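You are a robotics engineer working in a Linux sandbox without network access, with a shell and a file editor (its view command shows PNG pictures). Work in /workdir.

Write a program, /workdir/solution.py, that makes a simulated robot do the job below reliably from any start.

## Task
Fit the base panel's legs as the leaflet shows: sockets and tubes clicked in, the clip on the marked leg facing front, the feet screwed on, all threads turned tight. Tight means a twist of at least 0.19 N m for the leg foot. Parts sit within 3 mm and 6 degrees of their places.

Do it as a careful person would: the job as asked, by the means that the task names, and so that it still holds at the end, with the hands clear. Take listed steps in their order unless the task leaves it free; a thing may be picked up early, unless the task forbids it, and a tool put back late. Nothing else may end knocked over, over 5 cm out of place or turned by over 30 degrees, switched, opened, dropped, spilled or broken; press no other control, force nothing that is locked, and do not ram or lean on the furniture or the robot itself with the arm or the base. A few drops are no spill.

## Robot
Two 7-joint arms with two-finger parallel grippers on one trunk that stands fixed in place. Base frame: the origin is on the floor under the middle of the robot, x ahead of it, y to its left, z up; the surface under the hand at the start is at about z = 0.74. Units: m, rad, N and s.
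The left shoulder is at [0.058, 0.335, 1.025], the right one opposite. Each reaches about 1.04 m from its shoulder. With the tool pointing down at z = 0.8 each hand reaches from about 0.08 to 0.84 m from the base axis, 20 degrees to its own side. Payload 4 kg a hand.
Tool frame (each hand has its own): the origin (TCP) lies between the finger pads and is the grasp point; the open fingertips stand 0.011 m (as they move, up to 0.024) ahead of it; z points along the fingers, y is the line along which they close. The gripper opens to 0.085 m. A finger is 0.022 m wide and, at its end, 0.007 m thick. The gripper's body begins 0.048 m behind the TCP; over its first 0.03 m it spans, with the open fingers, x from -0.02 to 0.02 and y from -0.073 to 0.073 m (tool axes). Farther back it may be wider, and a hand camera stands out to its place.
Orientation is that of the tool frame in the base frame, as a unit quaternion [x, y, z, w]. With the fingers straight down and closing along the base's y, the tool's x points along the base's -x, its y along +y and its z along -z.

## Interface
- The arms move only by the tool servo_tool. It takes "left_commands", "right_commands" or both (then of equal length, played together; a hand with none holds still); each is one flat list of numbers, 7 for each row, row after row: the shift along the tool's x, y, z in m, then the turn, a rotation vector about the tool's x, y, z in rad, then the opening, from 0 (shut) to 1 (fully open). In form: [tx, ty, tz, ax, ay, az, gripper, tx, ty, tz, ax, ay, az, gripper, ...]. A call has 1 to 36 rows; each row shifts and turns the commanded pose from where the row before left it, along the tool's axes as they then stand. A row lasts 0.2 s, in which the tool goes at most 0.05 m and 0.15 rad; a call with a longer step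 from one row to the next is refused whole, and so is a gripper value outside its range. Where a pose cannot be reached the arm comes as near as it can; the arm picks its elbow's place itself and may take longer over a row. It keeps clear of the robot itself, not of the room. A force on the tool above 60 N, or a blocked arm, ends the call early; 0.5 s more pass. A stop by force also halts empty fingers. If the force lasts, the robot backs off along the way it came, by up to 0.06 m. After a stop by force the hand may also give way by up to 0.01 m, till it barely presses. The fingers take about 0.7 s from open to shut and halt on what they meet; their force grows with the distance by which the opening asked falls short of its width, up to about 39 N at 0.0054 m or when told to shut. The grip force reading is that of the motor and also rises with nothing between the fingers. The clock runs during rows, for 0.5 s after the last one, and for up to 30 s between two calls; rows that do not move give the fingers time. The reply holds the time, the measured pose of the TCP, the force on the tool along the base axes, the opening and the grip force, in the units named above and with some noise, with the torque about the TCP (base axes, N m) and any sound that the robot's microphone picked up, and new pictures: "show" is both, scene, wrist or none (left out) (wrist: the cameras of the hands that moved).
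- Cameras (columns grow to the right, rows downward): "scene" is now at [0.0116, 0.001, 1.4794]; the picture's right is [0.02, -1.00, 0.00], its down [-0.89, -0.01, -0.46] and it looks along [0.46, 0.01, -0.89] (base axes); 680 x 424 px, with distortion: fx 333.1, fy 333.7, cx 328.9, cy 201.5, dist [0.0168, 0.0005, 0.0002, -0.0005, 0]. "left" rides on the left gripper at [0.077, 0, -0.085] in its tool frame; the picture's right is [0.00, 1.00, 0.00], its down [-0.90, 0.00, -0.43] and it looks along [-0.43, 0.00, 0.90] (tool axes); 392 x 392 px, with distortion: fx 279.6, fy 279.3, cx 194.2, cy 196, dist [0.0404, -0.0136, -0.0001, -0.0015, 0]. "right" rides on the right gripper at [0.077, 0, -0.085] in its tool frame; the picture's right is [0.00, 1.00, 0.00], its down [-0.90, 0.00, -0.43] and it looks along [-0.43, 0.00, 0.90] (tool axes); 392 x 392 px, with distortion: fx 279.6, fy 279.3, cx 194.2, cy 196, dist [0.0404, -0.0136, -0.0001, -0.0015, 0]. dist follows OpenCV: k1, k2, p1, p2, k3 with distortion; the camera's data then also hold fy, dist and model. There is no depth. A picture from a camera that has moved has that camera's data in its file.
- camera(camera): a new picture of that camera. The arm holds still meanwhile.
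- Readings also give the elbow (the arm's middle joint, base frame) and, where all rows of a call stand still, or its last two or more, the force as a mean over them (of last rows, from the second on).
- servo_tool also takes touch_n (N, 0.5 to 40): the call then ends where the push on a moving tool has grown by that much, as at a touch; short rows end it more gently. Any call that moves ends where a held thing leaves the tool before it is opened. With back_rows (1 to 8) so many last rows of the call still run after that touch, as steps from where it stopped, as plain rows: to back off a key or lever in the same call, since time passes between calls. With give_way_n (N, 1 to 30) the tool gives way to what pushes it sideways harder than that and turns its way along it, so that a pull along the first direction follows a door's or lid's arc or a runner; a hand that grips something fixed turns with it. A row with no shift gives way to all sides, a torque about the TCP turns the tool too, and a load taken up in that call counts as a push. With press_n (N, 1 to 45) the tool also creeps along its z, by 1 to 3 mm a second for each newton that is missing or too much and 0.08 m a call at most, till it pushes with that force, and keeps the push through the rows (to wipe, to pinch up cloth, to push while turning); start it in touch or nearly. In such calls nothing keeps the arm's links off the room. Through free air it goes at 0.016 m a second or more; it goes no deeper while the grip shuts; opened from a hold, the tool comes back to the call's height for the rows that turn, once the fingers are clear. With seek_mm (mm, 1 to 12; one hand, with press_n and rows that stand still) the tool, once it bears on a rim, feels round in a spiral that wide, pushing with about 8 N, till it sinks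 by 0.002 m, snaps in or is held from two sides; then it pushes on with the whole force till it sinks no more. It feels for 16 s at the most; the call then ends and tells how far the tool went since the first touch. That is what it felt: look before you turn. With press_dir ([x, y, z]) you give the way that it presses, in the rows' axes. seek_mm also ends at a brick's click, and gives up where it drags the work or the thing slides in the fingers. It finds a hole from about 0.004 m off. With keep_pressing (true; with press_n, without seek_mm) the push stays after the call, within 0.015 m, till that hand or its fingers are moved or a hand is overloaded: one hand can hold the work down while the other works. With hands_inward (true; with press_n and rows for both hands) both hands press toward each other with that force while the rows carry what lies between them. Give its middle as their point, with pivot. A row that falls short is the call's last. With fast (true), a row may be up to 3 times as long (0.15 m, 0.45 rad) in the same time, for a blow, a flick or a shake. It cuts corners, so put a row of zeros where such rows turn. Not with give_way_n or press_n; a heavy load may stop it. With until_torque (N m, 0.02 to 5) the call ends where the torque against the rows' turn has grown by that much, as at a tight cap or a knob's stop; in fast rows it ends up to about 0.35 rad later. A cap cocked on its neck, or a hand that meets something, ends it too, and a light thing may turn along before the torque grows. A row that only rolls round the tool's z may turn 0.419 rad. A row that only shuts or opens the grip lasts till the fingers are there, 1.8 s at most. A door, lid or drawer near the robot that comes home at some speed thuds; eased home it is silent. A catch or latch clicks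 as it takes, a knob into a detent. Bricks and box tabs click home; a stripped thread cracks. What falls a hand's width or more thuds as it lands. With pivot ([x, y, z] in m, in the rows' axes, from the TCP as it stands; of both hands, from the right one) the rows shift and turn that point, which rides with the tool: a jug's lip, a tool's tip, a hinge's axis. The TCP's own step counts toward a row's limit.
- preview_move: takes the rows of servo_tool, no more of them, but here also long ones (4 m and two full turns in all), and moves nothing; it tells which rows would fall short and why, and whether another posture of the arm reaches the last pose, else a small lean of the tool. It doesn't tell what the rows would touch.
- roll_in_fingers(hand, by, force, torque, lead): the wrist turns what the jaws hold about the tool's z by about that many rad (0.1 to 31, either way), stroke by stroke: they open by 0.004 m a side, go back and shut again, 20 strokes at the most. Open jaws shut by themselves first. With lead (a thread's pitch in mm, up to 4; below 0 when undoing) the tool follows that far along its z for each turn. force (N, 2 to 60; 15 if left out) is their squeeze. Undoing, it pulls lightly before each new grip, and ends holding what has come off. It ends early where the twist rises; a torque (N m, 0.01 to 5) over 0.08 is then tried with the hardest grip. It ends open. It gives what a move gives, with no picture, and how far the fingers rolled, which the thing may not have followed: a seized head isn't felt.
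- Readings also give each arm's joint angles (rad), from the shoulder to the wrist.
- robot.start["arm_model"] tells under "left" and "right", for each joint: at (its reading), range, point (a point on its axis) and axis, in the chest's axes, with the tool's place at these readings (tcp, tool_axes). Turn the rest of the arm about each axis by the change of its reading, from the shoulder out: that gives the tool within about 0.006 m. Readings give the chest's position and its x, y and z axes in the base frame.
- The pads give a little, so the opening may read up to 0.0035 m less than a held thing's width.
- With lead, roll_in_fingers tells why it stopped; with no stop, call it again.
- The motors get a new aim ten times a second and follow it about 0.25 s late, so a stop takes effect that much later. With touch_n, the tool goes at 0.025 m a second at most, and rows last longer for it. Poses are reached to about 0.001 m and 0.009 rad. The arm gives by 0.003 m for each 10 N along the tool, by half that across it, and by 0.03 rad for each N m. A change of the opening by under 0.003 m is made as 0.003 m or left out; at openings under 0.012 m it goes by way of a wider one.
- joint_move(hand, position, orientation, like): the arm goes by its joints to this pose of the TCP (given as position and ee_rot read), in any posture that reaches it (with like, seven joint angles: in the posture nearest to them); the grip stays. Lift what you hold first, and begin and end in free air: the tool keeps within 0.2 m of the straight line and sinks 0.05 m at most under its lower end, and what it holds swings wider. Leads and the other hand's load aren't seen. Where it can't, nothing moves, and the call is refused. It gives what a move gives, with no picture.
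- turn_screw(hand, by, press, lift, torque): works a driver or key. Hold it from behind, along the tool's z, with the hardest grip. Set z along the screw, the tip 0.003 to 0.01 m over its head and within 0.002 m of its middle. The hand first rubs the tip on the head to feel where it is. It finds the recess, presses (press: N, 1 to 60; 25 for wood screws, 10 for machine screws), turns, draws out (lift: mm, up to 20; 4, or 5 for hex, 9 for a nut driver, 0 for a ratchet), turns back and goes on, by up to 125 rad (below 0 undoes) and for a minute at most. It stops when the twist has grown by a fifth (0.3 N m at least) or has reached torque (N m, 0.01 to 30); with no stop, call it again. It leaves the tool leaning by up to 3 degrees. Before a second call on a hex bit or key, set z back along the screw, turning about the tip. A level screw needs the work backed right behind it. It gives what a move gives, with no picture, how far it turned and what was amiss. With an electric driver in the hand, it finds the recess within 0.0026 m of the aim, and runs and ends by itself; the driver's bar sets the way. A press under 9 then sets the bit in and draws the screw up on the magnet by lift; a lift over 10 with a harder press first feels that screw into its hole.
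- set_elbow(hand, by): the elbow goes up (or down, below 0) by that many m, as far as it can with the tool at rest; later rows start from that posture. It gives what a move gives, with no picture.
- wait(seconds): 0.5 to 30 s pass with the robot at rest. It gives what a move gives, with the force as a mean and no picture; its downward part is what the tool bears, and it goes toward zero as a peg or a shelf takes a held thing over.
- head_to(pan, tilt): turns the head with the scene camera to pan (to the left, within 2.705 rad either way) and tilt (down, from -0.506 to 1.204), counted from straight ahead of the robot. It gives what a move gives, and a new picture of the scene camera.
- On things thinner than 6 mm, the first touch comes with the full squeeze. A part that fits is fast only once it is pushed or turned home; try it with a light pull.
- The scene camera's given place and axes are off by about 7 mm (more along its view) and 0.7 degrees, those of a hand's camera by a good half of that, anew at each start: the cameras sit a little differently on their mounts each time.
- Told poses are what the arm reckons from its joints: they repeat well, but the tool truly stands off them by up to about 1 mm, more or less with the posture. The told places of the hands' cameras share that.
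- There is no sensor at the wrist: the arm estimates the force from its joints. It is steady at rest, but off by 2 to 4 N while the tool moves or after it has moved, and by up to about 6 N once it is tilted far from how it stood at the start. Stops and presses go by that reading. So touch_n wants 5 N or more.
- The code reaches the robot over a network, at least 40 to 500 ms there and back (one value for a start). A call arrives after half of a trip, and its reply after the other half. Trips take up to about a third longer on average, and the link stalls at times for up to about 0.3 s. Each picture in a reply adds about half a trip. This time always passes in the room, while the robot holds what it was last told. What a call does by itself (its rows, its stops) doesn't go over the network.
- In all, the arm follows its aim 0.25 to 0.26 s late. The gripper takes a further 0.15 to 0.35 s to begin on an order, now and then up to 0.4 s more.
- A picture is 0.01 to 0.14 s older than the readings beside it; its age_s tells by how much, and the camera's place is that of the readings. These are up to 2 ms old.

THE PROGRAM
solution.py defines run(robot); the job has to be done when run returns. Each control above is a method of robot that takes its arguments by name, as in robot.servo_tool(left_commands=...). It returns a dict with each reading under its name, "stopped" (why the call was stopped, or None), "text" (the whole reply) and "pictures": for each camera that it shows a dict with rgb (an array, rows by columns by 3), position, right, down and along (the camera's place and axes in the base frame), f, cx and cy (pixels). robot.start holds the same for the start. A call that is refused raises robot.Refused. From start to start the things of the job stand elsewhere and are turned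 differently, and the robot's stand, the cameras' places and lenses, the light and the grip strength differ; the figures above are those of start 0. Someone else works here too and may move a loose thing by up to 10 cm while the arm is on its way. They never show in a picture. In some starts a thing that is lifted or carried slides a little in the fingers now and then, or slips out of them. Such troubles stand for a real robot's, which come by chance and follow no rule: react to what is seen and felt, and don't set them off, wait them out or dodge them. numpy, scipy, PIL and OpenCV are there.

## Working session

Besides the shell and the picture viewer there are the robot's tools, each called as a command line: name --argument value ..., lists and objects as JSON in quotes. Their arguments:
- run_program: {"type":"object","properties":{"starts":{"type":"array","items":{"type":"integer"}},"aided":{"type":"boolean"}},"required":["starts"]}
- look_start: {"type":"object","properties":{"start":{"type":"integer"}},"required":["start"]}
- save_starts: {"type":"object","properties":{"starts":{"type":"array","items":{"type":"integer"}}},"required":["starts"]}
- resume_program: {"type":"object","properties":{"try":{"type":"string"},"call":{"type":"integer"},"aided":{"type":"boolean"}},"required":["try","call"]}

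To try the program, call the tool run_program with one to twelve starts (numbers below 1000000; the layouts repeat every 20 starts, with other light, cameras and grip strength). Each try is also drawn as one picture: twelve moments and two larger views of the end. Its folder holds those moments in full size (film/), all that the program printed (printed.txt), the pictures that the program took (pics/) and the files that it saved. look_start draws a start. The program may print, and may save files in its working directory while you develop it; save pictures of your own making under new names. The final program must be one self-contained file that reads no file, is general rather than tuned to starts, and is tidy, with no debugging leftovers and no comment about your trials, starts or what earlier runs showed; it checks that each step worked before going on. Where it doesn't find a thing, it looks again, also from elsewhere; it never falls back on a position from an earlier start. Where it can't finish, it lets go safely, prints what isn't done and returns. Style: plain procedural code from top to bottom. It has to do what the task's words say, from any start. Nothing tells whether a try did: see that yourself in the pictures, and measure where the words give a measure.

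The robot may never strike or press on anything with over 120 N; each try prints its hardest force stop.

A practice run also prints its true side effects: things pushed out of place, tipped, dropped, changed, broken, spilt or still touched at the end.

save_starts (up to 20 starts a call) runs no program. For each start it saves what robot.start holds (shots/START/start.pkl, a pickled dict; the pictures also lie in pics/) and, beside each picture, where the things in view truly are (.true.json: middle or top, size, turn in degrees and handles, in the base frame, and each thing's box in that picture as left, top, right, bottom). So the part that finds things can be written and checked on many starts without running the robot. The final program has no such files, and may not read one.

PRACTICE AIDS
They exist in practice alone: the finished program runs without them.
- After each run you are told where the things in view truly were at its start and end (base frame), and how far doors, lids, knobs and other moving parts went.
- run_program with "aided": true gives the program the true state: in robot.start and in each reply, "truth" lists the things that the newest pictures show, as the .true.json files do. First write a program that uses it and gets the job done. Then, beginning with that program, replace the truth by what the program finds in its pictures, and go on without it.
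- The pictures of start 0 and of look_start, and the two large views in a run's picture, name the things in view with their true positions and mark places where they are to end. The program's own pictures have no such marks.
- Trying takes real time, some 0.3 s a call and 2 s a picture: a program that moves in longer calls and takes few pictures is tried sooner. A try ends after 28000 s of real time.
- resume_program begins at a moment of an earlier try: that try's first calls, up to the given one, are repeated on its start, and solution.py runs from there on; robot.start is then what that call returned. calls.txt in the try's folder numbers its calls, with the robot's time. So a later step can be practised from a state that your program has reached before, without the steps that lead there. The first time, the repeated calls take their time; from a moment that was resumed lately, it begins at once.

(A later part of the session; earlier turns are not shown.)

run_program --starts '[144,145,146,147,148,149,151,153,155,156,158,174]' --aided true

```text
start 144: the program ran to its end; ended at 1753 s after 581 calls; force stops 0; side effects: none; picture: runs/055_start144/film.png
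truly, at the start (base frame, m): unit base panel middle [0.388, -0.119, 0.749], turned -88.0 degrees; leg clip middle [0.512, 0.237, 0.751], turned -113.0 degrees; leg socket middle [0.288, 0.271, 0.761], turned -91.0 degrees; leg tube middle [0.491, 0.133, 0.756], turned -137.0 degrees; leg foot middle [0.241, -0.381, 0.764], turned 8.0 degrees; leg socket middle [0.286, 0.186, 0.761], turned -91.0 degrees; leg tube middle [0.483, -0.356, 0.756], turned -23.0 degrees; leg foot middle [0.267, -0.564, 0.759], turned 87.0 degrees; leg socket middle [0.373, 0.27, 0.761], turned -91.0 degrees; leg tube middle [0.57, 0.161, 0.79], turned -98.0 degrees; leg foot middle [0.652, -0.447, 0.764], turned -128.0 degrees; leg socket middle [0.371, 0.185, 0.761], turned -91.0 degrees; leg tube middle [0.535, -0.547, 0.756], turned -155.0 degrees; leg foot middle [0.37, -0.499, 0.767], turned -95.0 degrees; leaflet middle [0.691, -0.14, 0.873], turned -101.0 degrees; foot board middle [0.331, -0.453, 0.752], turned -95.0 degrees
truly, at the end (base frame, m): unit base panel middle [0.389, -0.119, 0.749], turned -88.0 degrees; leg clip middle [0.285, 0.013, 0.797], turned -87.0 degrees; leg socket middle [0.483, -0.251, 0.767], turned 92.0 degrees; leg tube middle [0.303, -0.256, 0.813], turned 25.0 degrees; leg foot middle [0.303, -0.256, 0.865], turned -39.0 degrees; leg socket middle [0.295, 0.013, 0.767], turned -88.0 degrees; leg tube middle [0.475, 0.019, 0.813], turned 46.0 degrees; leg foot middle [0.475, 0.019, 0.865], turned 122.0 degrees; leg socket middle [0.475, 0.019, 0.767], turned 92.0 degrees; leg tube middle [0.295, 0.013, 0.813], turned -90.0 degrees; leg foot middle [0.483, -0.251, 0.865], turned -156.0 degrees; leg socket middle [0.303, -0.256, 0.767], turned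 -89.0 degrees; leg tube middle [0.483, -0.251, 0.813], turned -87.0 degrees; leg foot middle [0.295, 0.013, 0.865], turned 1.0 degrees; foot board middle [0.331, -0.453, 0.752], turned -95.0 degrees
All sockets, tubes, the clip and the feet are fitted.
fitted 13 t 1752.4 calls 581

start 145: the program ran to its end; ended at 1403 s after 524 calls; force stops 0; side effects: none; picture: runs/055_start145/film.png
truly, at the start (base frame, m): unit base panel middle [0.447, 0.038, 0.749], turned -86.0 degrees; leg clip middle [0.552, 0.445, 0.751], turned -69.0 degrees; leg socket middle [0.35, 0.4, 0.761], turned -108.0 degrees; leg tube middle [0.604, 0.269, 0.79], turned -73.0 degrees; leg foot middle [0.428, -0.373, 0.764], turned 104.0 degrees; leg socket middle [0.325, 0.319, 0.761], turned -108.0 degrees; leg tube middle [0.599, -0.21, 0.756], turned -26.0 degrees; leg foot middle [0.298, -0.39, 0.764], turned 128.0 degrees; leg socket middle [0.431, 0.374, 0.761], turned -108.0 degrees; leg tube middle [0.579, 0.346, 0.79], turned -66.0 degrees; leg foot middle [0.4, -0.226, 0.767], turned -91.0 degrees; leg socket middle [0.406, 0.293, 0.761], turned -108.0 degrees; leg tube middle [0.542, -0.383, 0.756], turned 167.0 degrees; leg foot middle [0.606, -0.307, 0.764], turned -123.0 degrees; foot board middle [0.357, -0.267, 0.752], turned -91.0 degrees; socket board middle [0.378, 0.347, 0.746], turned -108.0 degrees
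truly, at the end (base frame, m): unit base panel middle [0.448, 0.038, 0.749], turned -86.0 degrees; leg clip middle [0.34, 0.166, 0.797], turned -87.0 degrees; leg socket middle [0.367, -0.103, 0.767], turned -86.0 degrees; leg tube middle [0.367, -0.103, 0.813], turned -175.0 degrees; leg foot middle [0.367, -0.103, 0.865], turned 176.0 degrees; leg socket middle [0.349, 0.166, 0.767], turned 94.0 degrees; leg tube middle [0.529, 0.178, 0.813], turned 80.0 degrees; leg foot middle [0.529, 0.178, 0.865], turned -111.0 degrees; leg socket middle [0.547, -0.091, 0.767], turned -86.0 degrees; leg tube middle [0.349, 0.166, 0.813], turned 54.0 degrees; leg foot middle [0.547, -0.091, 0.865], turned 110.0 degrees; leg socket middle [0.529, 0.178, 0.767], turned -86.0 degrees; leg tube middle [0.547, -0.091, 0.813], turned -140.0 degrees; leg foot middle [0.349, 0.166, 0.865], turned -147.0 degrees; socket board middle [0.378, 0.347, 0.746], turned -108.0 degrees
All sockets, tubes, the clip and the feet are fitted.
fitted 13 t 1402.8 calls 524

start 146: the program ran to its end; ended at 1359 s after 511 calls; force stops 0; side effects: none; picture: runs/055_start146/film.png
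truly, at the start (base frame, m): unit base panel middle [0.47, 0.045, 0.749], turned -86.0 degrees; leg clip middle [0.569, 0.464, 0.751], turned -65.0 degrees; leg socket middle [0.299, 0.379, 0.761], turned -92.0 degrees; leg tube middle [0.55, 0.296, 0.79], turned -105.0 degrees; leg foot middle [0.292, -0.297, 0.764], turned -95.0 degrees; leg socket middle [0.296, 0.294, 0.761], turned -92.0 degrees; leg tube middle [0.517, -0.181, 0.79], turned -78.0 degrees; leg foot middle [0.372, -0.412, 0.764], turned 50.0 degrees; leg socket middle [0.384, 0.376, 0.761], turned -92.0 degrees; leg tube middle [0.465, 0.271, 0.79], turned -98.0 degrees; leg foot middle [0.659, -0.229, 0.764], turned -39.0 degrees; leg socket middle [0.381, 0.292, 0.761], turned -92.0 degrees; leg tube middle [0.534, -0.306, 0.756], turned 173.0 degrees; leg foot middle [0.473, -0.382, 0.764], turned -175.0 degrees; foot board middle [0.385, -0.25, 0.752], turned -86.0 degrees; leaflet middle [0.763, 0.138, 0.873], turned -98.0 degrees
truly, at the end (base frame, m): unit base panel middle [0.471, 0.044, 0.749], turned -87.0 degrees; leg clip middle [0.364, 0.174, 0.797], turned -86.0 degrees; leg socket middle [0.389, -0.096, 0.767], turned 94.0 degrees; leg tube middle [0.373, 0.174, 0.813], turned 24.0 degrees; leg foot middle [0.553, 0.185, 0.865], turned 101.0 degrees; leg socket middle [0.373, 0.174, 0.767], turned 93.0 degrees; leg tube middle [0.389, -0.096, 0.813], turned 128.0 degrees; leg foot middle [0.569, -0.085, 0.865], turned 168.0 degrees; leg socket middle [0.553, 0.185, 0.767], turned 93.0 degrees; leg tube middle [0.569, -0.085, 0.813], turned 165.0 degrees; leg foot middle [0.373, 0.174, 0.865], turned 85.0 degrees; leg socket middle [0.569, -0.085, 0.767], turned -86.0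 degrees; leg tube middle [0.553, 0.185, 0.813], turned 42.0 degrees; leg foot middle [0.389, -0.096, 0.865], turned -155.0 degrees; socket board middle [0.34, 0.335, 0.746], turned -92.0 degrees
Setback: the clip is not home.
All sockets, tubes, the clip and the feet are fitted.
fitted 13 t 1358.8 calls 511

start 147: the program ran to its end; ended at 1495 s after 540 calls; force stops 0; side effects: none; picture: runs/055_start147/film.png
truly, at the start (base frame, m): unit base panel middle [0.486, 0.04, 0.749], turned -88.0 degrees; leg clip middle [0.57, 0.458, 0.751], turned -48.0 degrees; leg socket middle [0.317, 0.39, 0.761], turned -76.0 degrees; leg tube middle [0.613, 0.304, 0.79], turned -59.0 degrees; leg foot middle [0.455, -0.425, 0.764], turned 57.0 degrees; leg socket middle [0.337, 0.308, 0.761], turned -76.0 degrees; leg tube middle [0.605, -0.197, 0.79], turned -73.0 degrees; leg foot middle [0.318, -0.364, 0.759], turned -11.0 degrees; leg socket middle [0.399, 0.41, 0.761], turned -76.0 degrees; leg tube middle [0.622, 0.37, 0.79], turned -99.0 degrees; leg foot middle [0.494, -0.205, 0.759], turned -95.0 degrees; leg socket middle [0.419, 0.328, 0.761], turned -76.0 degrees; leg tube middle [0.691, -0.346, 0.756], turned -12.0 degrees; leg foot middle [0.545, -0.305, 0.764], turned -44.0 degrees; socket board middle [0.368, 0.359, 0.746], turned -76.0 degrees; foot board middle [0.376, -0.253, 0.752], turned -90.0 degrees
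truly, at the end (base frame, m): unit base panel middle [0.487, 0.04, 0.749], turned -88.0 degrees; leg clip middle [0.383, 0.172, 0.797], turned -89.0 degrees; leg socket middle [0.572, 0.178, 0.767], turned 92.0 degrees; leg tube middle [0.401, -0.098, 0.813], turned 136.0 degrees; leg foot middle [0.572, 0.178, 0.865], turned 167.0 degrees; leg socket middle [0.401, -0.098, 0.767], turned -88.0 degrees; leg tube middle [0.393, 0.172, 0.813], turned -127.0 degrees; leg foot middle [0.581, -0.092, 0.865], turned -170.0 degrees; leg socket middle [0.393, 0.172, 0.767], turned 92.0 degrees; leg tube middle [0.572, 0.178, 0.813], turned 28.0 degrees; leg foot middle [0.401, -0.098, 0.865], turned 10.0 degrees; leg socket middle [0.581, -0.092, 0.767], turned -88.0 degrees; leg tube middle [0.581, -0.092, 0.813], turned -162.0 degrees; leg foot middle [0.393, 0.172, 0.865], turned 73.0 degrees; socket board middle [0.368, 0.359, 0.746], turned -76.0 degrees
Setback: the clip is not home.
All sockets, tubes, the clip and the feet are fitted.
fitted 13 t 1494.7 calls 540

start 148: the program ran to its end; ended at 1492 s after 539 calls; force stops 0; side effects: none; picture: runs/055_start148/film.png
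truly, at the start (base frame, m): unit base panel middle [0.499, 0.061, 0.749], turned 177.0 degrees; leg clip middle [0.7, 0.393, 0.751], turned -73.0 degrees; leg socket middle [0.333, 0.396, 0.761], turned -87.0 degrees; leg tube middle [0.672, 0.278, 0.79], turned -74.0 degrees; leg foot middle [0.455, -0.156, 0.764], turned 93.0 degrees; leg socket middle [0.337, 0.311, 0.761], turned -87.0 degrees; leg tube middle [0.633, -0.215, 0.756], turned -157.0 degrees; leg foot middle [0.403, -0.312, 0.767], turned -90.0 degrees; leg socket middle [0.418, 0.4, 0.761], turned -87.0 degrees; leg tube middle [0.609, 0.305, 0.756], turned 78.0 degrees; leg foot middle [0.611, -0.382, 0.764], turned -6.0 degrees; leg socket middle [0.422, 0.315, 0.761], turned -87.0 degrees; leg tube middle [0.6, -0.288, 0.79], turned -101.0 degrees; leg foot middle [0.51, -0.444, 0.764], turned 144.0 degrees; foot board middle [0.445, -0.27, 0.752], turned -90.0 degrees; socket board middle [0.378, 0.355, 0.746], turned -87.0 degrees
truly, at the end (base frame, m): unit base panel middle [0.5, 0.06, 0.749], turned 177.0 degrees; leg clip middle [0.639, 0.153, 0.797], turned -179.0 degrees; leg socket middle [0.37, 0.157, 0.767], turned -3.0 degrees; leg tube middle [0.36, -0.023, 0.813], turned -44.0 degrees; leg foot middle [0.36, -0.023, 0.865], turned -162.0 degrees; leg socket middle [0.639, 0.143, 0.767], turned -3.0 degrees; leg tube middle [0.63, -0.037, 0.813], turned -99.0 degrees; leg foot middle [0.639, 0.143, 0.865], turned -3.0 degrees; leg socket middle [0.63, -0.037, 0.767], turned 177.0 degrees; leg tube middle [0.639, 0.143, 0.813], turned 103.0 degrees; leg foot middle [0.63, -0.037, 0.865], turned -5.0 degrees; leg socket middle [0.36, -0.023, 0.767], turned 177.0 degrees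; leg tube middle [0.37, 0.157, 0.813], turned -60.0 degrees; leg foot middle [0.37, 0.157, 0.865], turned 169.0 degrees; socket board middle [0.378, 0.355, 0.746], turned -87.0 degrees
Setback: the fingers have missed the foot.
All sockets, tubes, the clip and the feet are fitted.
fitted 13 t 1492.3 calls 539

start 149: the program ran to its end; ended at 3014 s after 1007 calls; force stops 0; side effects: none; picture: runs/055_start149/film.png
truly, at the start (base frame, m): unit base panel middle [0.365, 0.027, 0.749], turned -95.0 degrees; leg clip middle [0.361, 0.463, 0.751], turned -117.0 degrees; leg socket middle [0.261, 0.374, 0.761], turned -97.0 degrees; leg tube middle [0.51, 0.283, 0.756], turned -161.0 degrees; leg foot middle [0.498, -0.399, 0.764], turned 116.0 degrees; leg socket middle [0.25, 0.29, 0.761], turned -97.0 degrees; leg tube middle [0.485, -0.224, 0.79], turned -124.0 degrees; leg foot middle [0.377, -0.425, 0.764], turned 110.0 degrees; leg socket middle [0.345, 0.364, 0.761], turned -97.0 degrees; leg tube middle [0.467, 0.359, 0.756], turned -10.0 degrees; leg foot middle [0.374, -0.226, 0.767], turned -90.0 degrees; leg socket middle [0.334, 0.28, 0.761], turned -97.0 degrees; leg tube middle [0.52, -0.285, 0.79], turned -105.0 degrees; leg foot middle [0.656, -0.255, 0.764], turned -29.0 degrees; foot board middle [0.332, -0.268, 0.752], turned -90.0 degrees; leaflet middle [0.734, 0.074, 0.873], turned -87.0 degrees
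truly, at the end (base frame, m): unit base panel middle [0.365, -0.017, 0.749], turned -96.0 degrees; leg clip middle [0.279, 0.128, 0.797], turned -97.0 degrees; leg socket middle [0.263, -0.142, 0.767], turned 84.0 degrees; leg tube middle [0.468, 0.109, 0.813], turned 39.0 degrees; leg foot middle [0.442, -0.16, 0.865], turned 119.0 degrees; leg socket middle [0.289, 0.126, 0.767], turned 84.0 degrees; leg tube middle [0.263, -0.142, 0.813], turned 75.0 degrees; leg foot middle [0.468, 0.109, 0.865], turned 85.0 degrees; leg socket middle [0.468, 0.109, 0.767], turned -96.0 degrees; leg tube middle [0.289, 0.126, 0.813], turned -115.0 degrees; leg foot middle [0.263, -0.142, 0.865], turned -103.0 degrees; leg socket middle [0.442, -0.16, 0.767], turned -96.0 degrees; leg tube middle [0.442, -0.16, 0.813], turned 91.0 degrees; leg foot middle [0.289, 0.126, 0.865], turned -17.0 degrees; socket board middle [0.297, 0.327, 0.746], turned -97.0 degrees
Setback: the tube has not clicked in.
Setback: the tube stood upside down in its socket.
Setback: the tube has slipped out of the fingers.
Setback: the tube is not where it was.
Setback: the panel is not where it was.
Setback: the clip is not on its leg.
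Setback: the clip is not where it was.
Setback: the clip is not where it was.
Setback: the clip is not where it was.
Setback: the clip is not home.
All sockets, tubes, the clip and the feet are fitted.
fitted 13 t 3013.8 calls 1007

start 151: the program ran to its end; ended at 1645 s after 631 calls; force stops 0; side effects: none; picture: runs/055_start151/film.png
truly, at the start (base frame, m): unit base panel middle [0.401, -0.006, 0.749], turned -86.0 degrees; leg clip middle [0.496, 0.397, 0.751], turned -89.0 degrees; leg socket middle [0.282, 0.329, 0.761], turned -83.0 degrees; leg tube middle [0.454, 0.263, 0.79], turned -94.0 degrees; leg foot middle [0.355, -0.439, 0.764], turned 0.0 degrees; leg socket middle [0.293, 0.244, 0.761], turned -83.0 degrees; leg tube middle [0.5, -0.232, 0.756], turned -3.0 degrees; leg foot middle [0.228, -0.323, 0.764], turned -88.0 degrees; leg socket middle [0.366, 0.339, 0.761], turned -83.0 degrees; leg tube middle [0.517, 0.252, 0.79], turned -74.0 degrees; leg foot middle [0.657, -0.308, 0.764], turned -163.0 degrees; leg socket middle [0.377, 0.255, 0.761], turned -83.0 degrees; leg tube middle [0.485, -0.318, 0.756], turned 19.0 degrees; leg foot middle [0.47, -0.449, 0.764], turned -28.0 degrees; leaflet middle [0.738, -0.01, 0.873], turned -79.0 degrees; foot board middle [0.328, -0.314, 0.752], turned -90.0 degrees
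truly, at the end (base frame, m): unit base panel middle [0.401, -0.006, 0.749], turned -86.0 degrees; leg clip middle [0.292, 0.121, 0.797], turned -88.0 degrees; leg socket middle [0.302, 0.122, 0.767], turned -86.0 degrees; leg tube middle [0.32, -0.147, 0.813], turned 38.0 degrees; leg foot middle [0.302, 0.122, 0.865], turned -169.0 degrees; leg socket middle [0.481, 0.134, 0.767], turned 94.0 degrees; leg tube middle [0.481, 0.134, 0.813], turned -155.0 degrees; leg foot middle [0.32, -0.147, 0.865], turned 138.0 degrees; leg socket middle [0.32, -0.147, 0.767], turned -86.0 degrees; leg tube middle [0.302, 0.122, 0.813], turned -137.0 degrees; leg foot middle [0.5, -0.135, 0.865], turned 36.0 degrees; leg socket middle [0.5, -0.135, 0.767], turned -86.0 degrees; leg tube middle [0.5, -0.135, 0.813], turned -109.0 degrees; leg foot middle [0.481, 0.134, 0.865], turned -94.0 degrees
Setback: the socket has slipped out of the fingers.
Setback: no foot is in sight and in reach.
All sockets, tubes, the clip and the feet are fitted.
fitted 13 t 1645.4 calls 631

start 153: the program ran to its end; ended at 1920 s after 656 calls; force stops 0; side effects: none; picture: runs/055_start153/film.png
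truly, at the start (base frame, m): unit base panel middle [0.427, 0.028, 0.749], turned -91.0 degrees; leg clip middle [0.595, 0.447, 0.751], turned -111.0 degrees; leg socket middle [0.326, 0.386, 0.761], turned -97.0 degrees; leg tube middle [0.511, 0.26, 0.79], turned -92.0 degrees; leg foot middle [0.303, -0.247, 0.765], turned 111.0 degrees; leg socket middle [0.316, 0.302, 0.761], turned -97.0 degrees; leg tube middle [0.585, -0.214, 0.756], turned 154.0 degrees; leg foot middle [0.348, -0.425, 0.764], turned -161.0 degrees; leg socket middle [0.411, 0.376, 0.761], turned -97.0 degrees; leg tube middle [0.518, 0.323, 0.756], turned 179.0 degrees; leg foot middle [0.438, -0.227, 0.767], turned -90.0 degrees; leg socket middle [0.401, 0.292, 0.761], turned -97.0 degrees; leg tube middle [0.545, -0.311, 0.79], turned -86.0 degrees; leg foot middle [0.448, -0.362, 0.765], turned 48.0 degrees; foot board middle [0.395, -0.27, 0.752], turned -90.0 degrees; socket board middle [0.363, 0.339, 0.746], turned -97.0 degrees
truly, at the end (base frame, m): unit base panel middle [0.419, 0.012, 0.749], turned -96.0 degrees; leg clip middle [0.334, 0.157, 0.797], turned -96.0 degrees; leg socket middle [0.316, -0.113, 0.767], turned -96.0 degrees; leg tube middle [0.523, 0.137, 0.813], turned 14.0 degrees; leg foot middle [0.523, 0.137, 0.865], turned -58.0 degrees; leg socket middle [0.344, 0.156, 0.767], turned -96.0 degrees; leg tube middle [0.495, -0.131, 0.813], turned -150.0 degrees; leg foot middle [0.316, -0.113, 0.865], turned -102.0 degrees; leg socket middle [0.523, 0.137, 0.767], turned -96.0 degrees; leg tube middle [0.316, -0.113, 0.813], turned 27.0 degrees; leg foot middle [0.495, -0.131, 0.865], turned -149.0 degrees; leg socket middle [0.495, -0.131, 0.767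], turned -96.0 degrees; leg tube middle [0.344, 0.156, 0.813], turned 26.0 degrees; leg foot middle [0.344, 0.156, 0.865], turned 71.0 degrees; socket board middle [0.363, 0.339, 0.746], turned -97.0 degrees
Setback: the tube is not where it was.
Setback: the tube has slipped out of the fingers.
Setback: the clip has slipped out of the fingers.
Setback: the clip is not home.
Setback: no foot is in sight and in reach.
All sockets, tubes, the clip and the feet are fitted.
fitted 13 t 1919.9 calls 656

start 155: the program ran to its end; ended at 1536 s after 617 calls; force stops 0; side effects: none; picture: runs/055_start155/film.png
truly, at the start (base frame, m): unit base panel middle [0.448, -0.008, 0.749], turned 0.0 degrees; leg clip middle [0.495, 0.372, 0.751], turned -106.0 degrees; leg socket middle [0.289, 0.292, 0.761], turned -81.0 degrees; leg tube middle [0.542, 0.198, 0.756], turned 1.0 degrees; leg foot middle [0.455, -0.523, 0.764], turned -34.0 degrees; leg socket middle [0.302, 0.208, 0.761], turned -81.0 degrees; leg tube middle [0.562, -0.222, 0.756], turned -147.0 degrees; leg foot middle [0.341, -0.383, 0.767], turned -70.0 degrees; leg socket middle [0.373, 0.305, 0.761], turned -81.0 degrees; leg tube middle [0.643, 0.197, 0.79], turned -67.0 degrees; leg foot middle [0.392, -0.274, 0.767], turned -70.0 degrees; leg socket middle [0.386, 0.221, 0.761], turned -81.0 degrees; leg tube middle [0.57, -0.45, 0.756], turned 151.0 degrees; leg foot middle [0.314, -0.494, 0.764], turned -173.0 degrees; foot board middle [0.366, -0.328, 0.752], turned -70.0 degrees; socket board middle [0.337, 0.257, 0.746], turned -81.0 degrees
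truly, at the end (base frame, m): unit base panel middle [0.448, -0.008, 0.749], turned 0.0 degrees; leg clip middle [0.313, -0.107, 0.797], turned -1.0 degrees; leg socket middle [0.583, -0.099, 0.767], turned 180.0 degrees; leg tube middle [0.313, -0.098, 0.813], turned 36.0 degrees; leg foot middle [0.314, 0.082, 0.865], turned 60.0 degrees; leg socket middle [0.584, 0.081, 0.767], turned 0.0 degrees; leg tube middle [0.583, -0.099, 0.813], turned -82.0 degrees; leg foot middle [0.584, 0.081, 0.865], turned 37.0 degrees; leg socket middle [0.313, -0.098, 0.767], turned 180.0 degrees; leg tube middle [0.314, 0.082, 0.813], turned 144.0 degrees; leg foot middle [0.313, -0.098, 0.865], turned 142.0 degrees; leg socket middle [0.314, 0.082, 0.767], turned 179.0 degrees; leg tube middle [0.584, 0.081, 0.813], turned 53.0 degrees; leg foot middle [0.583, -0.099, 0.865], turned -177.0 degrees; foot board middle [0.366, -0.328, 0.752], turned -70.0 degrees
Setback: the clip is not home.
All sockets, tubes, the clip and the feet are fitted.
fitted 13 t 1536.3 calls 617

start 156: the program ran to its end; ended at 1264 s after 497 calls; force stops 0; side effects: none; picture: runs/055_start156/film.png
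truly, at the start (base frame, m): unit base panel middle [0.422, -0.012, 0.749], turned -95.0 degrees; leg clip middle [0.575, 0.39, 0.751], turned 66.0 degrees; leg socket middle [0.335, 0.353, 0.761], turned -108.0 degrees; leg tube middle [0.525, 0.24, 0.79], turned -72.0 degrees; leg foot middle [0.281, -0.306, 0.767], turned -90.0 degrees; leg socket middle [0.309, 0.272, 0.761], turned -108.0 degrees; leg tube middle [0.612, -0.26, 0.79], turned -98.0 degrees; leg foot middle [0.282, -0.391, 0.767], turned -90.0 degrees; leg socket middle [0.416, 0.327, 0.761], turned -108.0 degrees; leg tube middle [0.563, 0.296, 0.79], turned -95.0 degrees; leg foot middle [0.633, -0.332, 0.764], turned 17.0 degrees; leg socket middle [0.39, 0.246, 0.761], turned -108.0 degrees; leg tube middle [0.522, -0.337, 0.756], turned -157.0 degrees; leg foot middle [0.532, -0.446, 0.764], turned 170.0 degrees; socket board middle [0.363, 0.3, 0.746], turned -108.0 degrees; foot board middle [0.324, -0.348, 0.752], turned -90.0 degrees
truly, at the end (base frame, m): unit base panel middle [0.423, -0.012, 0.749], turned -95.0 degrees; leg clip middle [0.336, 0.131, 0.797], turned -97.0 degrees; leg socket middle [0.346, 0.131, 0.767], turned -95.0 degrees; leg tube middle [0.5, -0.155, 0.813], turned -152.0 degrees; leg foot middle [0.321, -0.138, 0.865], turned -144.0 degrees; leg socket middle [0.321, -0.138, 0.767], turned -95.0 degrees; leg tube middle [0.346, 0.131, 0.813], turned 171.0 degrees; leg foot middle [0.346, 0.131, 0.865], turned -78.0 degrees; leg socket middle [0.525, 0.114, 0.767], turned -95.0 degrees; leg tube middle [0.525, 0.114, 0.813], turned 30.0 degrees; leg foot middle [0.525, 0.114, 0.865], turned 129.0 degrees; leg socket middle [0.5, -0.155, 0.767], turned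 -95.0 degrees; leg tube middle [0.321, -0.138, 0.813], turned 63.0 degrees; leg foot middle [0.5, -0.155, 0.865], turned 85.0 degrees; foot board middle [0.324, -0.348, 0.752], turned -90.0 degrees
All sockets, tubes, the clip and the feet are fitted.
fitted 13 t 1264.1 calls 497

start 158: the program ran to its end; ended at 1939 s after 668 calls; force stops 0; side effects: none; picture: runs/055_start158/film.png
truly, at the start (base frame, m): unit base panel middle [0.458, -0.004, 0.749], turned -92.0 degrees; leg clip middle [0.567, 0.396, 0.751], turned -98.0 degrees; leg socket middle [0.359, 0.333, 0.761], turned -94.0 degrees; leg tube middle [0.539, 0.228, 0.79], turned -103.0 degrees; leg foot middle [0.324, -0.271, 0.767], turned -88.0 degrees; leg socket middle [0.353, 0.249, 0.761], turned -94.0 degrees; leg tube middle [0.572, -0.244, 0.756], turned 168.0 degrees; leg foot middle [0.348, -0.476, 0.764], turned 22.0 degrees; leg socket middle [0.444, 0.327, 0.761], turned -94.0 degrees; leg tube middle [0.562, 0.288, 0.79], turned -81.0 degrees; leg foot middle [0.731, -0.302, 0.764], turned -80.0 degrees; leg socket middle [0.438, 0.243, 0.761], turned -94.0 degrees; leg tube middle [0.566, -0.317, 0.756], turned 0.0 degrees; leg foot middle [0.572, -0.444, 0.764], turned -41.0 degrees; socket board middle [0.399, 0.288, 0.746], turned -94.0 degrees; foot board middle [0.368, -0.312, 0.752], turned -88.0 degrees
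truly, at the end (base frame, m): unit base panel middle [0.459, -0.004, 0.749], turned -92.0 degrees; leg clip middle [0.363, 0.134, 0.797], turned -91.0 degrees; leg socket middle [0.364, -0.136, 0.767], turned -92.0 degrees; leg tube middle [0.364, -0.136, 0.813], turned -154.0 degrees; leg foot middle [0.553, 0.128, 0.865], turned -130.0 degrees; leg socket middle [0.544, -0.142, 0.767], turned 88.0 degrees; leg tube middle [0.553, 0.128, 0.813], turned 81.0 degrees; leg foot middle [0.364, -0.136, 0.865], turned -137.0 degrees; leg socket middle [0.553, 0.128, 0.767], turned -92.0 degrees; leg tube middle [0.373, 0.134, 0.813], turned 42.0 degrees; leg foot middle [0.373, 0.134, 0.865], turned 110.0 degrees; leg socket middle [0.373, 0.134, 0.767], turned 88.0 degrees; leg tube middle [0.544, -0.142, 0.813], turned -117.0 degrees; leg foot middle [0.544, -0.142, 0.865], turned -137.0 degrees
Setback: the socket has slipped out of the fingers.
Setback: no tube is in sight and in reach.
Setback: the fingers have missed the clip.
Setback: the clip is not home.
All sockets, tubes, the clip and the feet are fitted.
fitted 13 t 1939.2 calls 668

start 174: the program ran to its end; ended at 1632 s after 617 calls; force stops 0; side effects: none; picture: runs/055_start174/film.png
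truly, at the start (base frame, m): unit base panel middle [0.406, -0.08, 0.749], turned -93.0 degrees; leg clip middle [0.606, 0.335, 0.751], turned 42.0 degrees; leg socket middle [0.337, 0.32, 0.761], turned -103.0 degrees; leg tube middle [0.642, 0.163, 0.756], turned -95.0 degrees; leg foot middle [0.305, -0.361, 0.767], turned -82.0 degrees; leg socket middle [0.317, 0.238, 0.761], turned -103.0 degrees; leg tube middle [0.566, -0.308, 0.79], turned -99.0 degrees; leg foot middle [0.297, -0.519, 0.759], turned -144.0 degrees; leg socket middle [0.419, 0.301, 0.761], turned -103.0 degrees; leg tube middle [0.585, 0.202, 0.79], turned -80.0 degrees; leg foot middle [0.513, -0.386, 0.764], turned -111.0 degrees; leg socket middle [0.4, 0.218, 0.761], turned -103.0 degrees; leg tube middle [0.499, -0.308, 0.79], turned -104.0 degrees; leg foot middle [0.52, -0.529, 0.764], turned 158.0 degrees; foot board middle [0.353, -0.397, 0.752], turned -82.0 degrees; leaflet middle [0.726, -0.194, 0.873], turned -93.0 degrees
truly, at the end (base frame, m): unit base panel middle [0.392, -0.092, 0.749], turned -98.0 degrees; leg clip middle [0.312, 0.055, 0.797], turned -97.0 degrees; leg socket middle [0.321, 0.054, 0.767], turned -98.0 degrees; leg tube middle [0.499, 0.03, 0.813], turned 142.0 degrees; leg foot middle [0.285, -0.214, 0.865], turned -150.0 degrees; leg socket middle [0.464, -0.237, 0.767], turned -98.0 degrees; leg tube middle [0.464, -0.237, 0.813], turned 95.0 degrees; leg foot middle [0.499, 0.03, 0.865], turned -94.0 degrees; leg socket middle [0.499, 0.03, 0.767], turned 82.0 degrees; leg tube middle [0.321, 0.054, 0.813], turned -39.0 degrees; leg foot middle [0.321, 0.054, 0.865], turned 109.0 degrees; leg socket middle [0.285, -0.214, 0.767], turned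 -98.0 degrees; leg tube middle [0.285, -0.214, 0.813], turned -28.0 degrees; leg foot middle [0.464, -0.237, 0.865], turned 75.0 degrees; foot board middle [0.353, -0.397, 0.752], turned -82.0 degrees
Setback: the fingers have met something on their way to the tube.
Setback: no foot is in sight and in reach.
All sockets, tubes, the clip and the feet are fitted.
fitted 13 t 1632.2 calls 617
```

```bash
cd /workdir && ls && wc -l src/*.py && grep -v "^ *[0-9]* *[0-9.]*    \|panel d\| seat \|hover" runs/055_start149/trace.txt | cut -c1-200 | head -150
```

```text
build.py
dev
mont.py
pics
runs
shots
solution.py
src
src_bak1
src_bak2
src_bak3
src_bak4
src_bak5
src_bak6
start0
tr.py
v
  108 src/a_base.py
   79 src/b_shapes.py
  213 src/c_vision.py
   63 src/d_panel.py
  328 src/e_find.py
  184 src/f_reach.py
  181 src/g_plan.py
  134 src/h_move.py
  298 src/i_look.py
  361 src/j_act.py
  103 src/z_run.py
 2052 total
  34   82.7 calibrate 9 0.70 [0.365  0.0275 0.7581]
  34   82.7 ===== socket loose ssssttttcffff cpu 12
  34   82.7 take left [0.3447 0.3644 0.763 ] tilt 0 leg 1 cost 0.2
  36   96.4 locate 1 merit 0.97 err [-0.6 -0.2 -0.6] tilt 0.2/0 yaw -0.1 n 13
  38   99.5 locate 2 merit 0.97 err [-0.5 -0.2 -0.4] tilt 0.6/0 yaw -0.2 n 13
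  43  109.0 grip slant 1 lean 0 w 0.042 f 42.7 [ 0.4397 -0.4882  0.3964]
  45  111.4 see_grip d [ 0.   0.7 -0.3] [-0.2  0.   0. ] err [-0.6  0.6  0.4] tilt 0.5/0 yaw -0.1
  45  111.4 set_in 0 180
  47  115.7 see_grip d [ 0.4 -0.4 -0.1] [ 0.   0.1 -0.1] err [-0.5  0.5 -0.1] tilt 0.0/0 yaw 0.4
  50  122.7 set_in -> True h 1.3
  50  122.7 make_fast
  50  122.7 click_home
  55  131.6 ===== socket loose sssttttcffff cpu 15
  55  131.6 take left [0.3341 0.279  0.7628] tilt 0 leg 1 cost 0.2
  57  137.1 locate 1 merit 0.93 err [ 0.6 -1.   0.4] tilt 0.1/0 yaw -0.1 n 12
  59  144.6 locate 2 merit 0.94 err [ 0.6 -0.8  1. ] tilt 0.4/0 yaw -0.0 n 12
  64  157.6 grip slant 0 lean 0 w 0.042 f 42.9 [ 1.1455 -0.5965  0.5968]
  66  160.0 see_grip d [-0.7 -0.9  1.2] [ 0.2 -0.1  0.1] err [-0.2 -0.5  0.3] tilt 0.5/0 yaw -0.1
  66  160.0 set_in 1 180
  68  165.0 see_grip d [ 0.  -0.2 -0.4] [ 0.  -0.1  0. ] err [-0.6  0.3  0.4] tilt 0.3/1 yaw -0.5
  73  175.2   off lift/slide 4 [-1.2  0.3  8.7] [-0.001  0.001  0.001] q0 [ 0.541  1.014 -0.667  1.255  0.634  1.077  0.379] q [ 0.536  0.99  -0.677  1.246  0.618  1.11   0.391] model [0.6  0.33 1.07 
  75  178.1 see_grip d [-0.  -0.2 -0.6] [ 0.  -1.3  4.9] err [ 0.2  0.4 -0.3] tilt 1.1/2 yaw -0.5
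  78  185.1 set_in -> True h 1.4
  78  185.1 make_fast
  78  185.1 click_home
  84  196.9 ===== socket loose ssttttcffff cpu 21
  84  196.9 take left [0.26   0.3739 0.7624] tilt 0 leg 3 cost 0.5
  86  202.8 locate 1 merit 0.89 err [-0.5  0.6  0.5] tilt 0.2/0 yaw -0.2 n 11
  88  210.6 locate 2 merit 0.87 err [-0.3  0.3  0.5] tilt 0.8/0 yaw -0.1 n 11
  93  220.3 grip slant 23 lean 24 w 0.042 f 42.3 [-0.114  -0.0933 -0.4997]
  95  222.7 see_grip d [-0.9 -0.5  0.9] [ 0.  -0.6  0.2] err [-0.8  0.2  0.5] tilt 0.4/0 yaw -0.3
  95  222.7 set_in 3 0
  97  231.6 see_grip d [-0.3  0.4  0.3] [-0.1 -0.5  0. ] err [-0.9 -0.2  1.2] tilt 0.7/1 yaw -0.5
 102  241.4   off lift/slide 4 [2.2 0.5 5.4] [-0.004 -0.001  0.002] q0 [ 0.906  1.059 -0.693  1.26   0.679  1.461 -0.021] q [ 0.902  1.028 -0.7    1.253  0.661  1.491 -0.009] model [0.6  0.42 1.41 0.1
 104  243.9 see_grip d [-0.3 -0.  -0.5] [-0.  -0.3 -0.1] err [-1.2  0.   0.2] tilt 0.4/0 yaw -0.4
 104  243.9 set_in -> False h 40.1
 104  243.9 set_in 3 180
 106  250.1 see_grip d [1.4 0.3 2.5] [0.  5.7 0.1] err [-0.6  0.4  3. ] tilt 5.9/1 yaw -89.7
 111  260.5   off lift/slide 4 [ 4.2 -1.1  5.8] [0.    0.002 0.003] q0 [ 0.616  0.998 -0.536  1.361  0.068  1.173 -0.948] q [ 0.611  0.965 -0.541  1.354  0.056  1.211 -0.951] model [ 0.58 -0.09  1.24 
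 113  263.0 see_grip d [-0.1 -0.4  0.4] [0.  2.2 0.1] err [-1.1  0.4  4.5] tilt 2.1/0 yaw 89.6
 118  273.6   off lift/slide 4 [ 4.5 -0.9  6.2] [-0.003 -0.001  0.001] q0 [ 0.609  1.019 -0.525  1.33   0.035  1.211 -0.92 ] q [ 0.606  0.986 -0.529  1.323  0.023  1.244 -0.923] model [ 0.59 -0.11  1.
 120  276.1 see_grip d [ 0.  -0.1  0. ] [-0.   2.7 -0.2] err [-1.1  0.3  4.6] tilt 2.8/0 yaw 89.7
 125  286.6   off lift/slide 4 [ 4.8 -1.3  6.1] [-0.005 -0.002 -0.001] q0 [ 0.606  1.049 -0.515  1.285  0.002  1.26  -0.885] q [ 0.6    1.016 -0.518  1.279 -0.009  1.295 -0.892] model [ 0.6  -0.14  1.
 125  286.6 set_in -> False h 27.3
 125  286.6 set_in 3 180
 127  292.6 see_grip d [-0.  -0.6 -2.8] [-0.1 -1.3 -3.9] err [-1.5  0.3  1.9] tilt 2.7/1 yaw -2.0
 132  307.1 set_in -> True h 0.8
 132  307.1 make_fast
 134  310.3 grip_standing
 136  313.9 standing socket 3 left z 1.9 yaw 0.0 true z 0.768 yaw -179.0
 141  323.0 grip slant 0 lean 0 w 0.042 f 42.4 [0.494  0.5548 0.1572]
 141  323.0 click_home
 147  334.9 ===== socket loose sttttcffff cpu 27
 147  334.9 take right [0.2502 0.2901 0.7641] tilt 0 leg 2 cost 0.7
 152  352.1 locate 1 merit 0.93 err [-0.2 -0.3 -1. ] tilt 0.1/0 yaw -0.1 n 10
 154  359.1 locate 2 merit 0.95 err [-0.8  0.  -0.8] tilt 0.3/0 yaw 0.0 n 10
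 159  368.8 grip slant 0 lean 0 w 0.042 f 42.1 [-0.6535  0.1137 -0.2497]
 161  371.2 see_grip d [-0.8  0.4 -0.3] [-0.1 -0.3 -0. ] err [-1.3 -0.  -0.1] tilt 0.2/0 yaw 0.0
 161  371.2 set_in 2 0
 163  378.6 see_grip d [ 0.1 -0.3  0.1] [ 0.  -0.1 -0.1] err [0.4 0.1 0.9] tilt 0.2/0 yaw 0.3
 166  385.6 set_in -> True h 1.1
 166  385.6 make_fast
 166  385.6 click_home
 172  397.3 ===== tube loose ttttcffff cpu 29
 172  397.3 take left [0.5119 0.2824 0.7549] tilt 90 leg 1 cost 4.3
 177  419.5 locate 1 merit 0.95 err [ 1.5 -0.4 -0.4] tilt 89.8/90 n 9
 179  424.2 locate 2 merit 0.95 err [ 0.8 -0.5  0.1] tilt 90.1/90 n 9
 184  433.5 grip slant 42 lean 48 w 0.0328 f 42.4 [0.1223 0.1897 0.2252]
 186  435.5 see_grip d [0.2 0.5 0.2] [-0.  -0.2  0.1] err [ 0.  -0.7 -0.2] tilt 89.8/90
 186  435.5 set_in 0 135
 189  445.5 see_grip d [-0.3 -0.3  1.5] [-0.  -0.4 -0.6] err [-0.6  0.6  1.9] tilt 0.6/0
 193  453.6 set_in -> True h 0.3
 193  453.6 make_fast
 195  457.7   off lift/slide 4 [ 5.1 -0.4  5.1] [-0.003  0.003  0.004] q0 [-0.093  1.016 -0.246  1.285 -0.358  1.482 -0.656] q [-0.098  0.915 -0.255  1.265 -0.374  1.581 -0.705] model [ 0.6  -0.31  1.
 195  457.7 grip_standing
 197  463.4 standing tube 0 left z 1.4 yaw 0.0 true z 0.814 yaw 135.0
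 202  471.8 grip slant 0 lean 0 w 0.0328 f 43.0 [-0.0885 -0.6211  0.2572]
 202  471.8 click_home
 207  480.7 ===== tube loose tttcffff cpu 40
 207  480.7 take left [ 0.4845 -0.223   0.7906] tilt 0 leg 1 cost 0.0
 209  492.2 locate 1 merit 0.96 err [ 0.  -0.3  1.5] tilt 0.3/0 n 8
 211  497.0 locate 2 merit 0.92 err [-0.1 -0.4  1.4] tilt 0.3/0 n 8
 216  507.9 grip slant 6 lean 6 w 0.0328 f 42.8 [ 0.581   0.2984 -0.249 ]
 218  509.9 see_grip d [-0.  -0.8  0.1] [ 0.  -0.7  1.6] err [ 1.2  0.4 -1.3] tilt 0.9/0
 218  509.9 set_in 3 285
 220  516.8 see_grip d [ 0.  -0.1 -0.3] [-0.1 -0.3 -0.1] err [ 1.2 -0.7 -1.7] tilt 0.5/1
 223  524.4 set_in -> True h 5.9
 223  524.4 make_fast
 223  524.4 click_home
 228  533.8 ===== tube loose ttcffff cpu 50
 228  533.8 take left [ 0.5198 -0.2853  0.7921] tilt 0 leg 1 cost 0.4
 230  542.6 locate 1 merit 0.99 err [ 0.2 -0.6 -0.6] tilt 0.2/0 n 7
 232  546.5 locate 2 merit 0.98 err [-0.6 -0.5  0.3] tilt 0.4/0 n 7
 237  556.1 grip slant 18 lean 18 w 0.0328 f 42.4 [ 0.1437 -0.8282 -0.6605]
 239  558.1 see_grip d [-1.7 -0.9  1.1] [-0.3 -7.4 -2.2] err [ 4.5  0.  -1.4] tilt 7.8/0
 239  558.1 set_in 1 210
 241  564.7 see_grip d [-0.3  0.2  0.1] [-0.  -0.1  0.6] err [ 5.1  0.1 -1.3] tilt 0.1/8
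 246  575.1   off lift/slide 5 [ 1.4 -0.2  6.9] [-0.001 -0.001 -0.   ] q0 [ 0.712  0.998 -0.457  1.009  0.459  1.389  0.283] q [ 0.714  0.969 -0.461  0.974  0.445  1.447  0.298] model [0.66 0.36 1.46 
 248  577.6 see_grip d [ 0.5 -0.  -0.3] [-0.   0.4 -0.1] err [ 5.  -0.1 -1.7] tilt 0.3/8
 248  577.6 set_in -> False h 53.6
 248  577.6 set_in 1 210
 250  580.7 see_grip d [-0.1 -0.1 -0.2] [ 0.  -0.  -0.2] err [ 5.6  0.5 -0.7] tilt 0.1/7
 255  591.4   off lift/slide 5 [2.7 0.6 7.9] [0.    0.002 0.001] q0 [ 0.721  1.005 -0.449  0.995  0.459  1.401  0.291] q [ 0.723  0.974 -0.454  0.969  0.445  1.452  0.304] model [0.66 0.37 1.47 0.35] 
 257  593.9 see_grip d [-0.5  0.2  0.3] [ 0.  -0.2  0.6] err [ 5.4  0.7 -1.5] tilt 0.1/7
 257  593.9 set_in -> False h 53.3
 257  593.9 set_in 1 210
 259  597.1 see_grip d [ 0.5  0.3 -0.1] [0.  0.2 0.8] err [ 5.5  0.2 -1. ] tilt 0.3/7
 262  603.9 set_in -> True h 11.9
 262  603.9 make_fast
 262  603.9 click_home
 265  611.4   off click_home/slide 5 [-0.4  0.  -2.9] [ 0.004 -0.009  0.003] q0 [ 0.731  1.011 -0.433  0.983  0.449  1.408  0.274] q [ 0.731  1.011 -0.433  0.983  0.449  1.408  0.274] model [0.65 0.38
 266  614.2 !! click_home the tube has not clicked in
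 266  614.2 !! make_fast the tube has not clicked in
 266  614.2 back_off
 268  617.7 survey
 269  622.4   off withdraw/go 19 [-0.7  1.4  3. ] [0.002 0.004 0.001] q0 [ 0.735  0.934 -0.44   0.909  0.419  1.541  0.312] q [-0.463  0.152 -0.56   1.618  0.077  1.393  1.813] model [0.51 0.21 1.43 1
 271  625.6 standing tube 2 scene None true z 0.813 yaw 135.0
 271  625.6 surveyed tube [([0.467, 0.36, 0.756], np.float64(0.99), 90)] true [([0.467, 0.359, 0.756], 90), ([0.444, -0.11, 0.824], 6)]
 271  625.6 make_fast
 271  625.6 grip_standing
 274  637.1 standing tube 1 left None true z 0.824 yaw 116.0
 276  640.5 standing tube 1 left None true z 0.824 yaw 116.0
 278  645.7 standing tube 1 left None true z 0.824 yaw 116.0
 280  650.9 standing tube 1 left z 0.3 yaw 0.0 true z 0.824 yaw 116.0
 287  680.3 grip slant 42 lean 138 w 0.0324 f 42.8 [-0.0224 -0.2716  0.6669]
 289  682.4 see_grip d [ 0.4  0.2 -1.1] [ 0.1 -0.1 -0.6] err [-0.2 -0.4 -1.9] tilt 179.5/0
 289  682.4 put_down
 294  696.4 !! grip_standing the tube stood upside down in its socket
 294  696.4 !! make_fast the tube stood upside down in its socket
 294  696.4 back_off
 295  698.0 survey
 298  705.2 standing tube 1 scene None true z 0.813 yaw 171.0
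 298  705.2 standing tube 2 scene None true z 0.813 yaw 135.0
 308  737.8 examine tube [0.467 0.36  0.756] [('tube', np.float64(0.93), 'err [ 0.   0.  -0.1] tilt 90.0/90')] true (array([0.467, 0.359, 0.756]), 90)
 317  767.0 examine tube [0.64  0.481 0.756] [('tube', np.float64(0.75), 'err [ 0.7 -0.6 -0.2] tilt 90.0/90')] true (array([0.64 , 0.48 , 0.756]), 90)
 344  837.6 surveyed tube [([0.468, 0.361, 0.755], np.float64(0.99), 90), ([0.641, 0.482, 0.755], np.float64(0.75), 90)] true [([0.467, 0.359, 0.756], 90), ([0.64, 0.48, 0.756], 90)]
 344  837.6 ===== tube loose ttcffff cpu 91
 344  837.6 take left [0.6414 0.4819 0.7553] tilt 90 leg 1 cost 3.3
 349  852.5 locate 1 merit 0.93 err [ 0.8  0.6 -0.3] tilt 89.7/90 n 7
 351  857.2 locate 2 merit 0.92 err [ 0.6  0.2 -0.1] tilt 89.9/90 n 7
 356  866.5 grip slant 48 lean 42 w 0.0324 f 43.0 [-0.5911  0.2482 -0.0262]
 358  868.5 see_grip d [0.1 0.6 0.8] [-0.1 -0.2 -0.3] err [-0.3 -0.3  0.2] tilt 90.1/90
 358  868.5 set_in 1 315
 359  873.2 !! play the tube has slipped out of the fingers
 359  873.2 !! go the tube has slipped out of the fingers
 359  873.2 !! set_in the tube has slipped out of the fingers
 359  873.2 !! fit_next the tube has slipped out of the fingers
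 359  873.2 back_off
 361  876.6 survey
 364  882.1 standing tube 1 scene None true z 0.813 yaw 171.0
```

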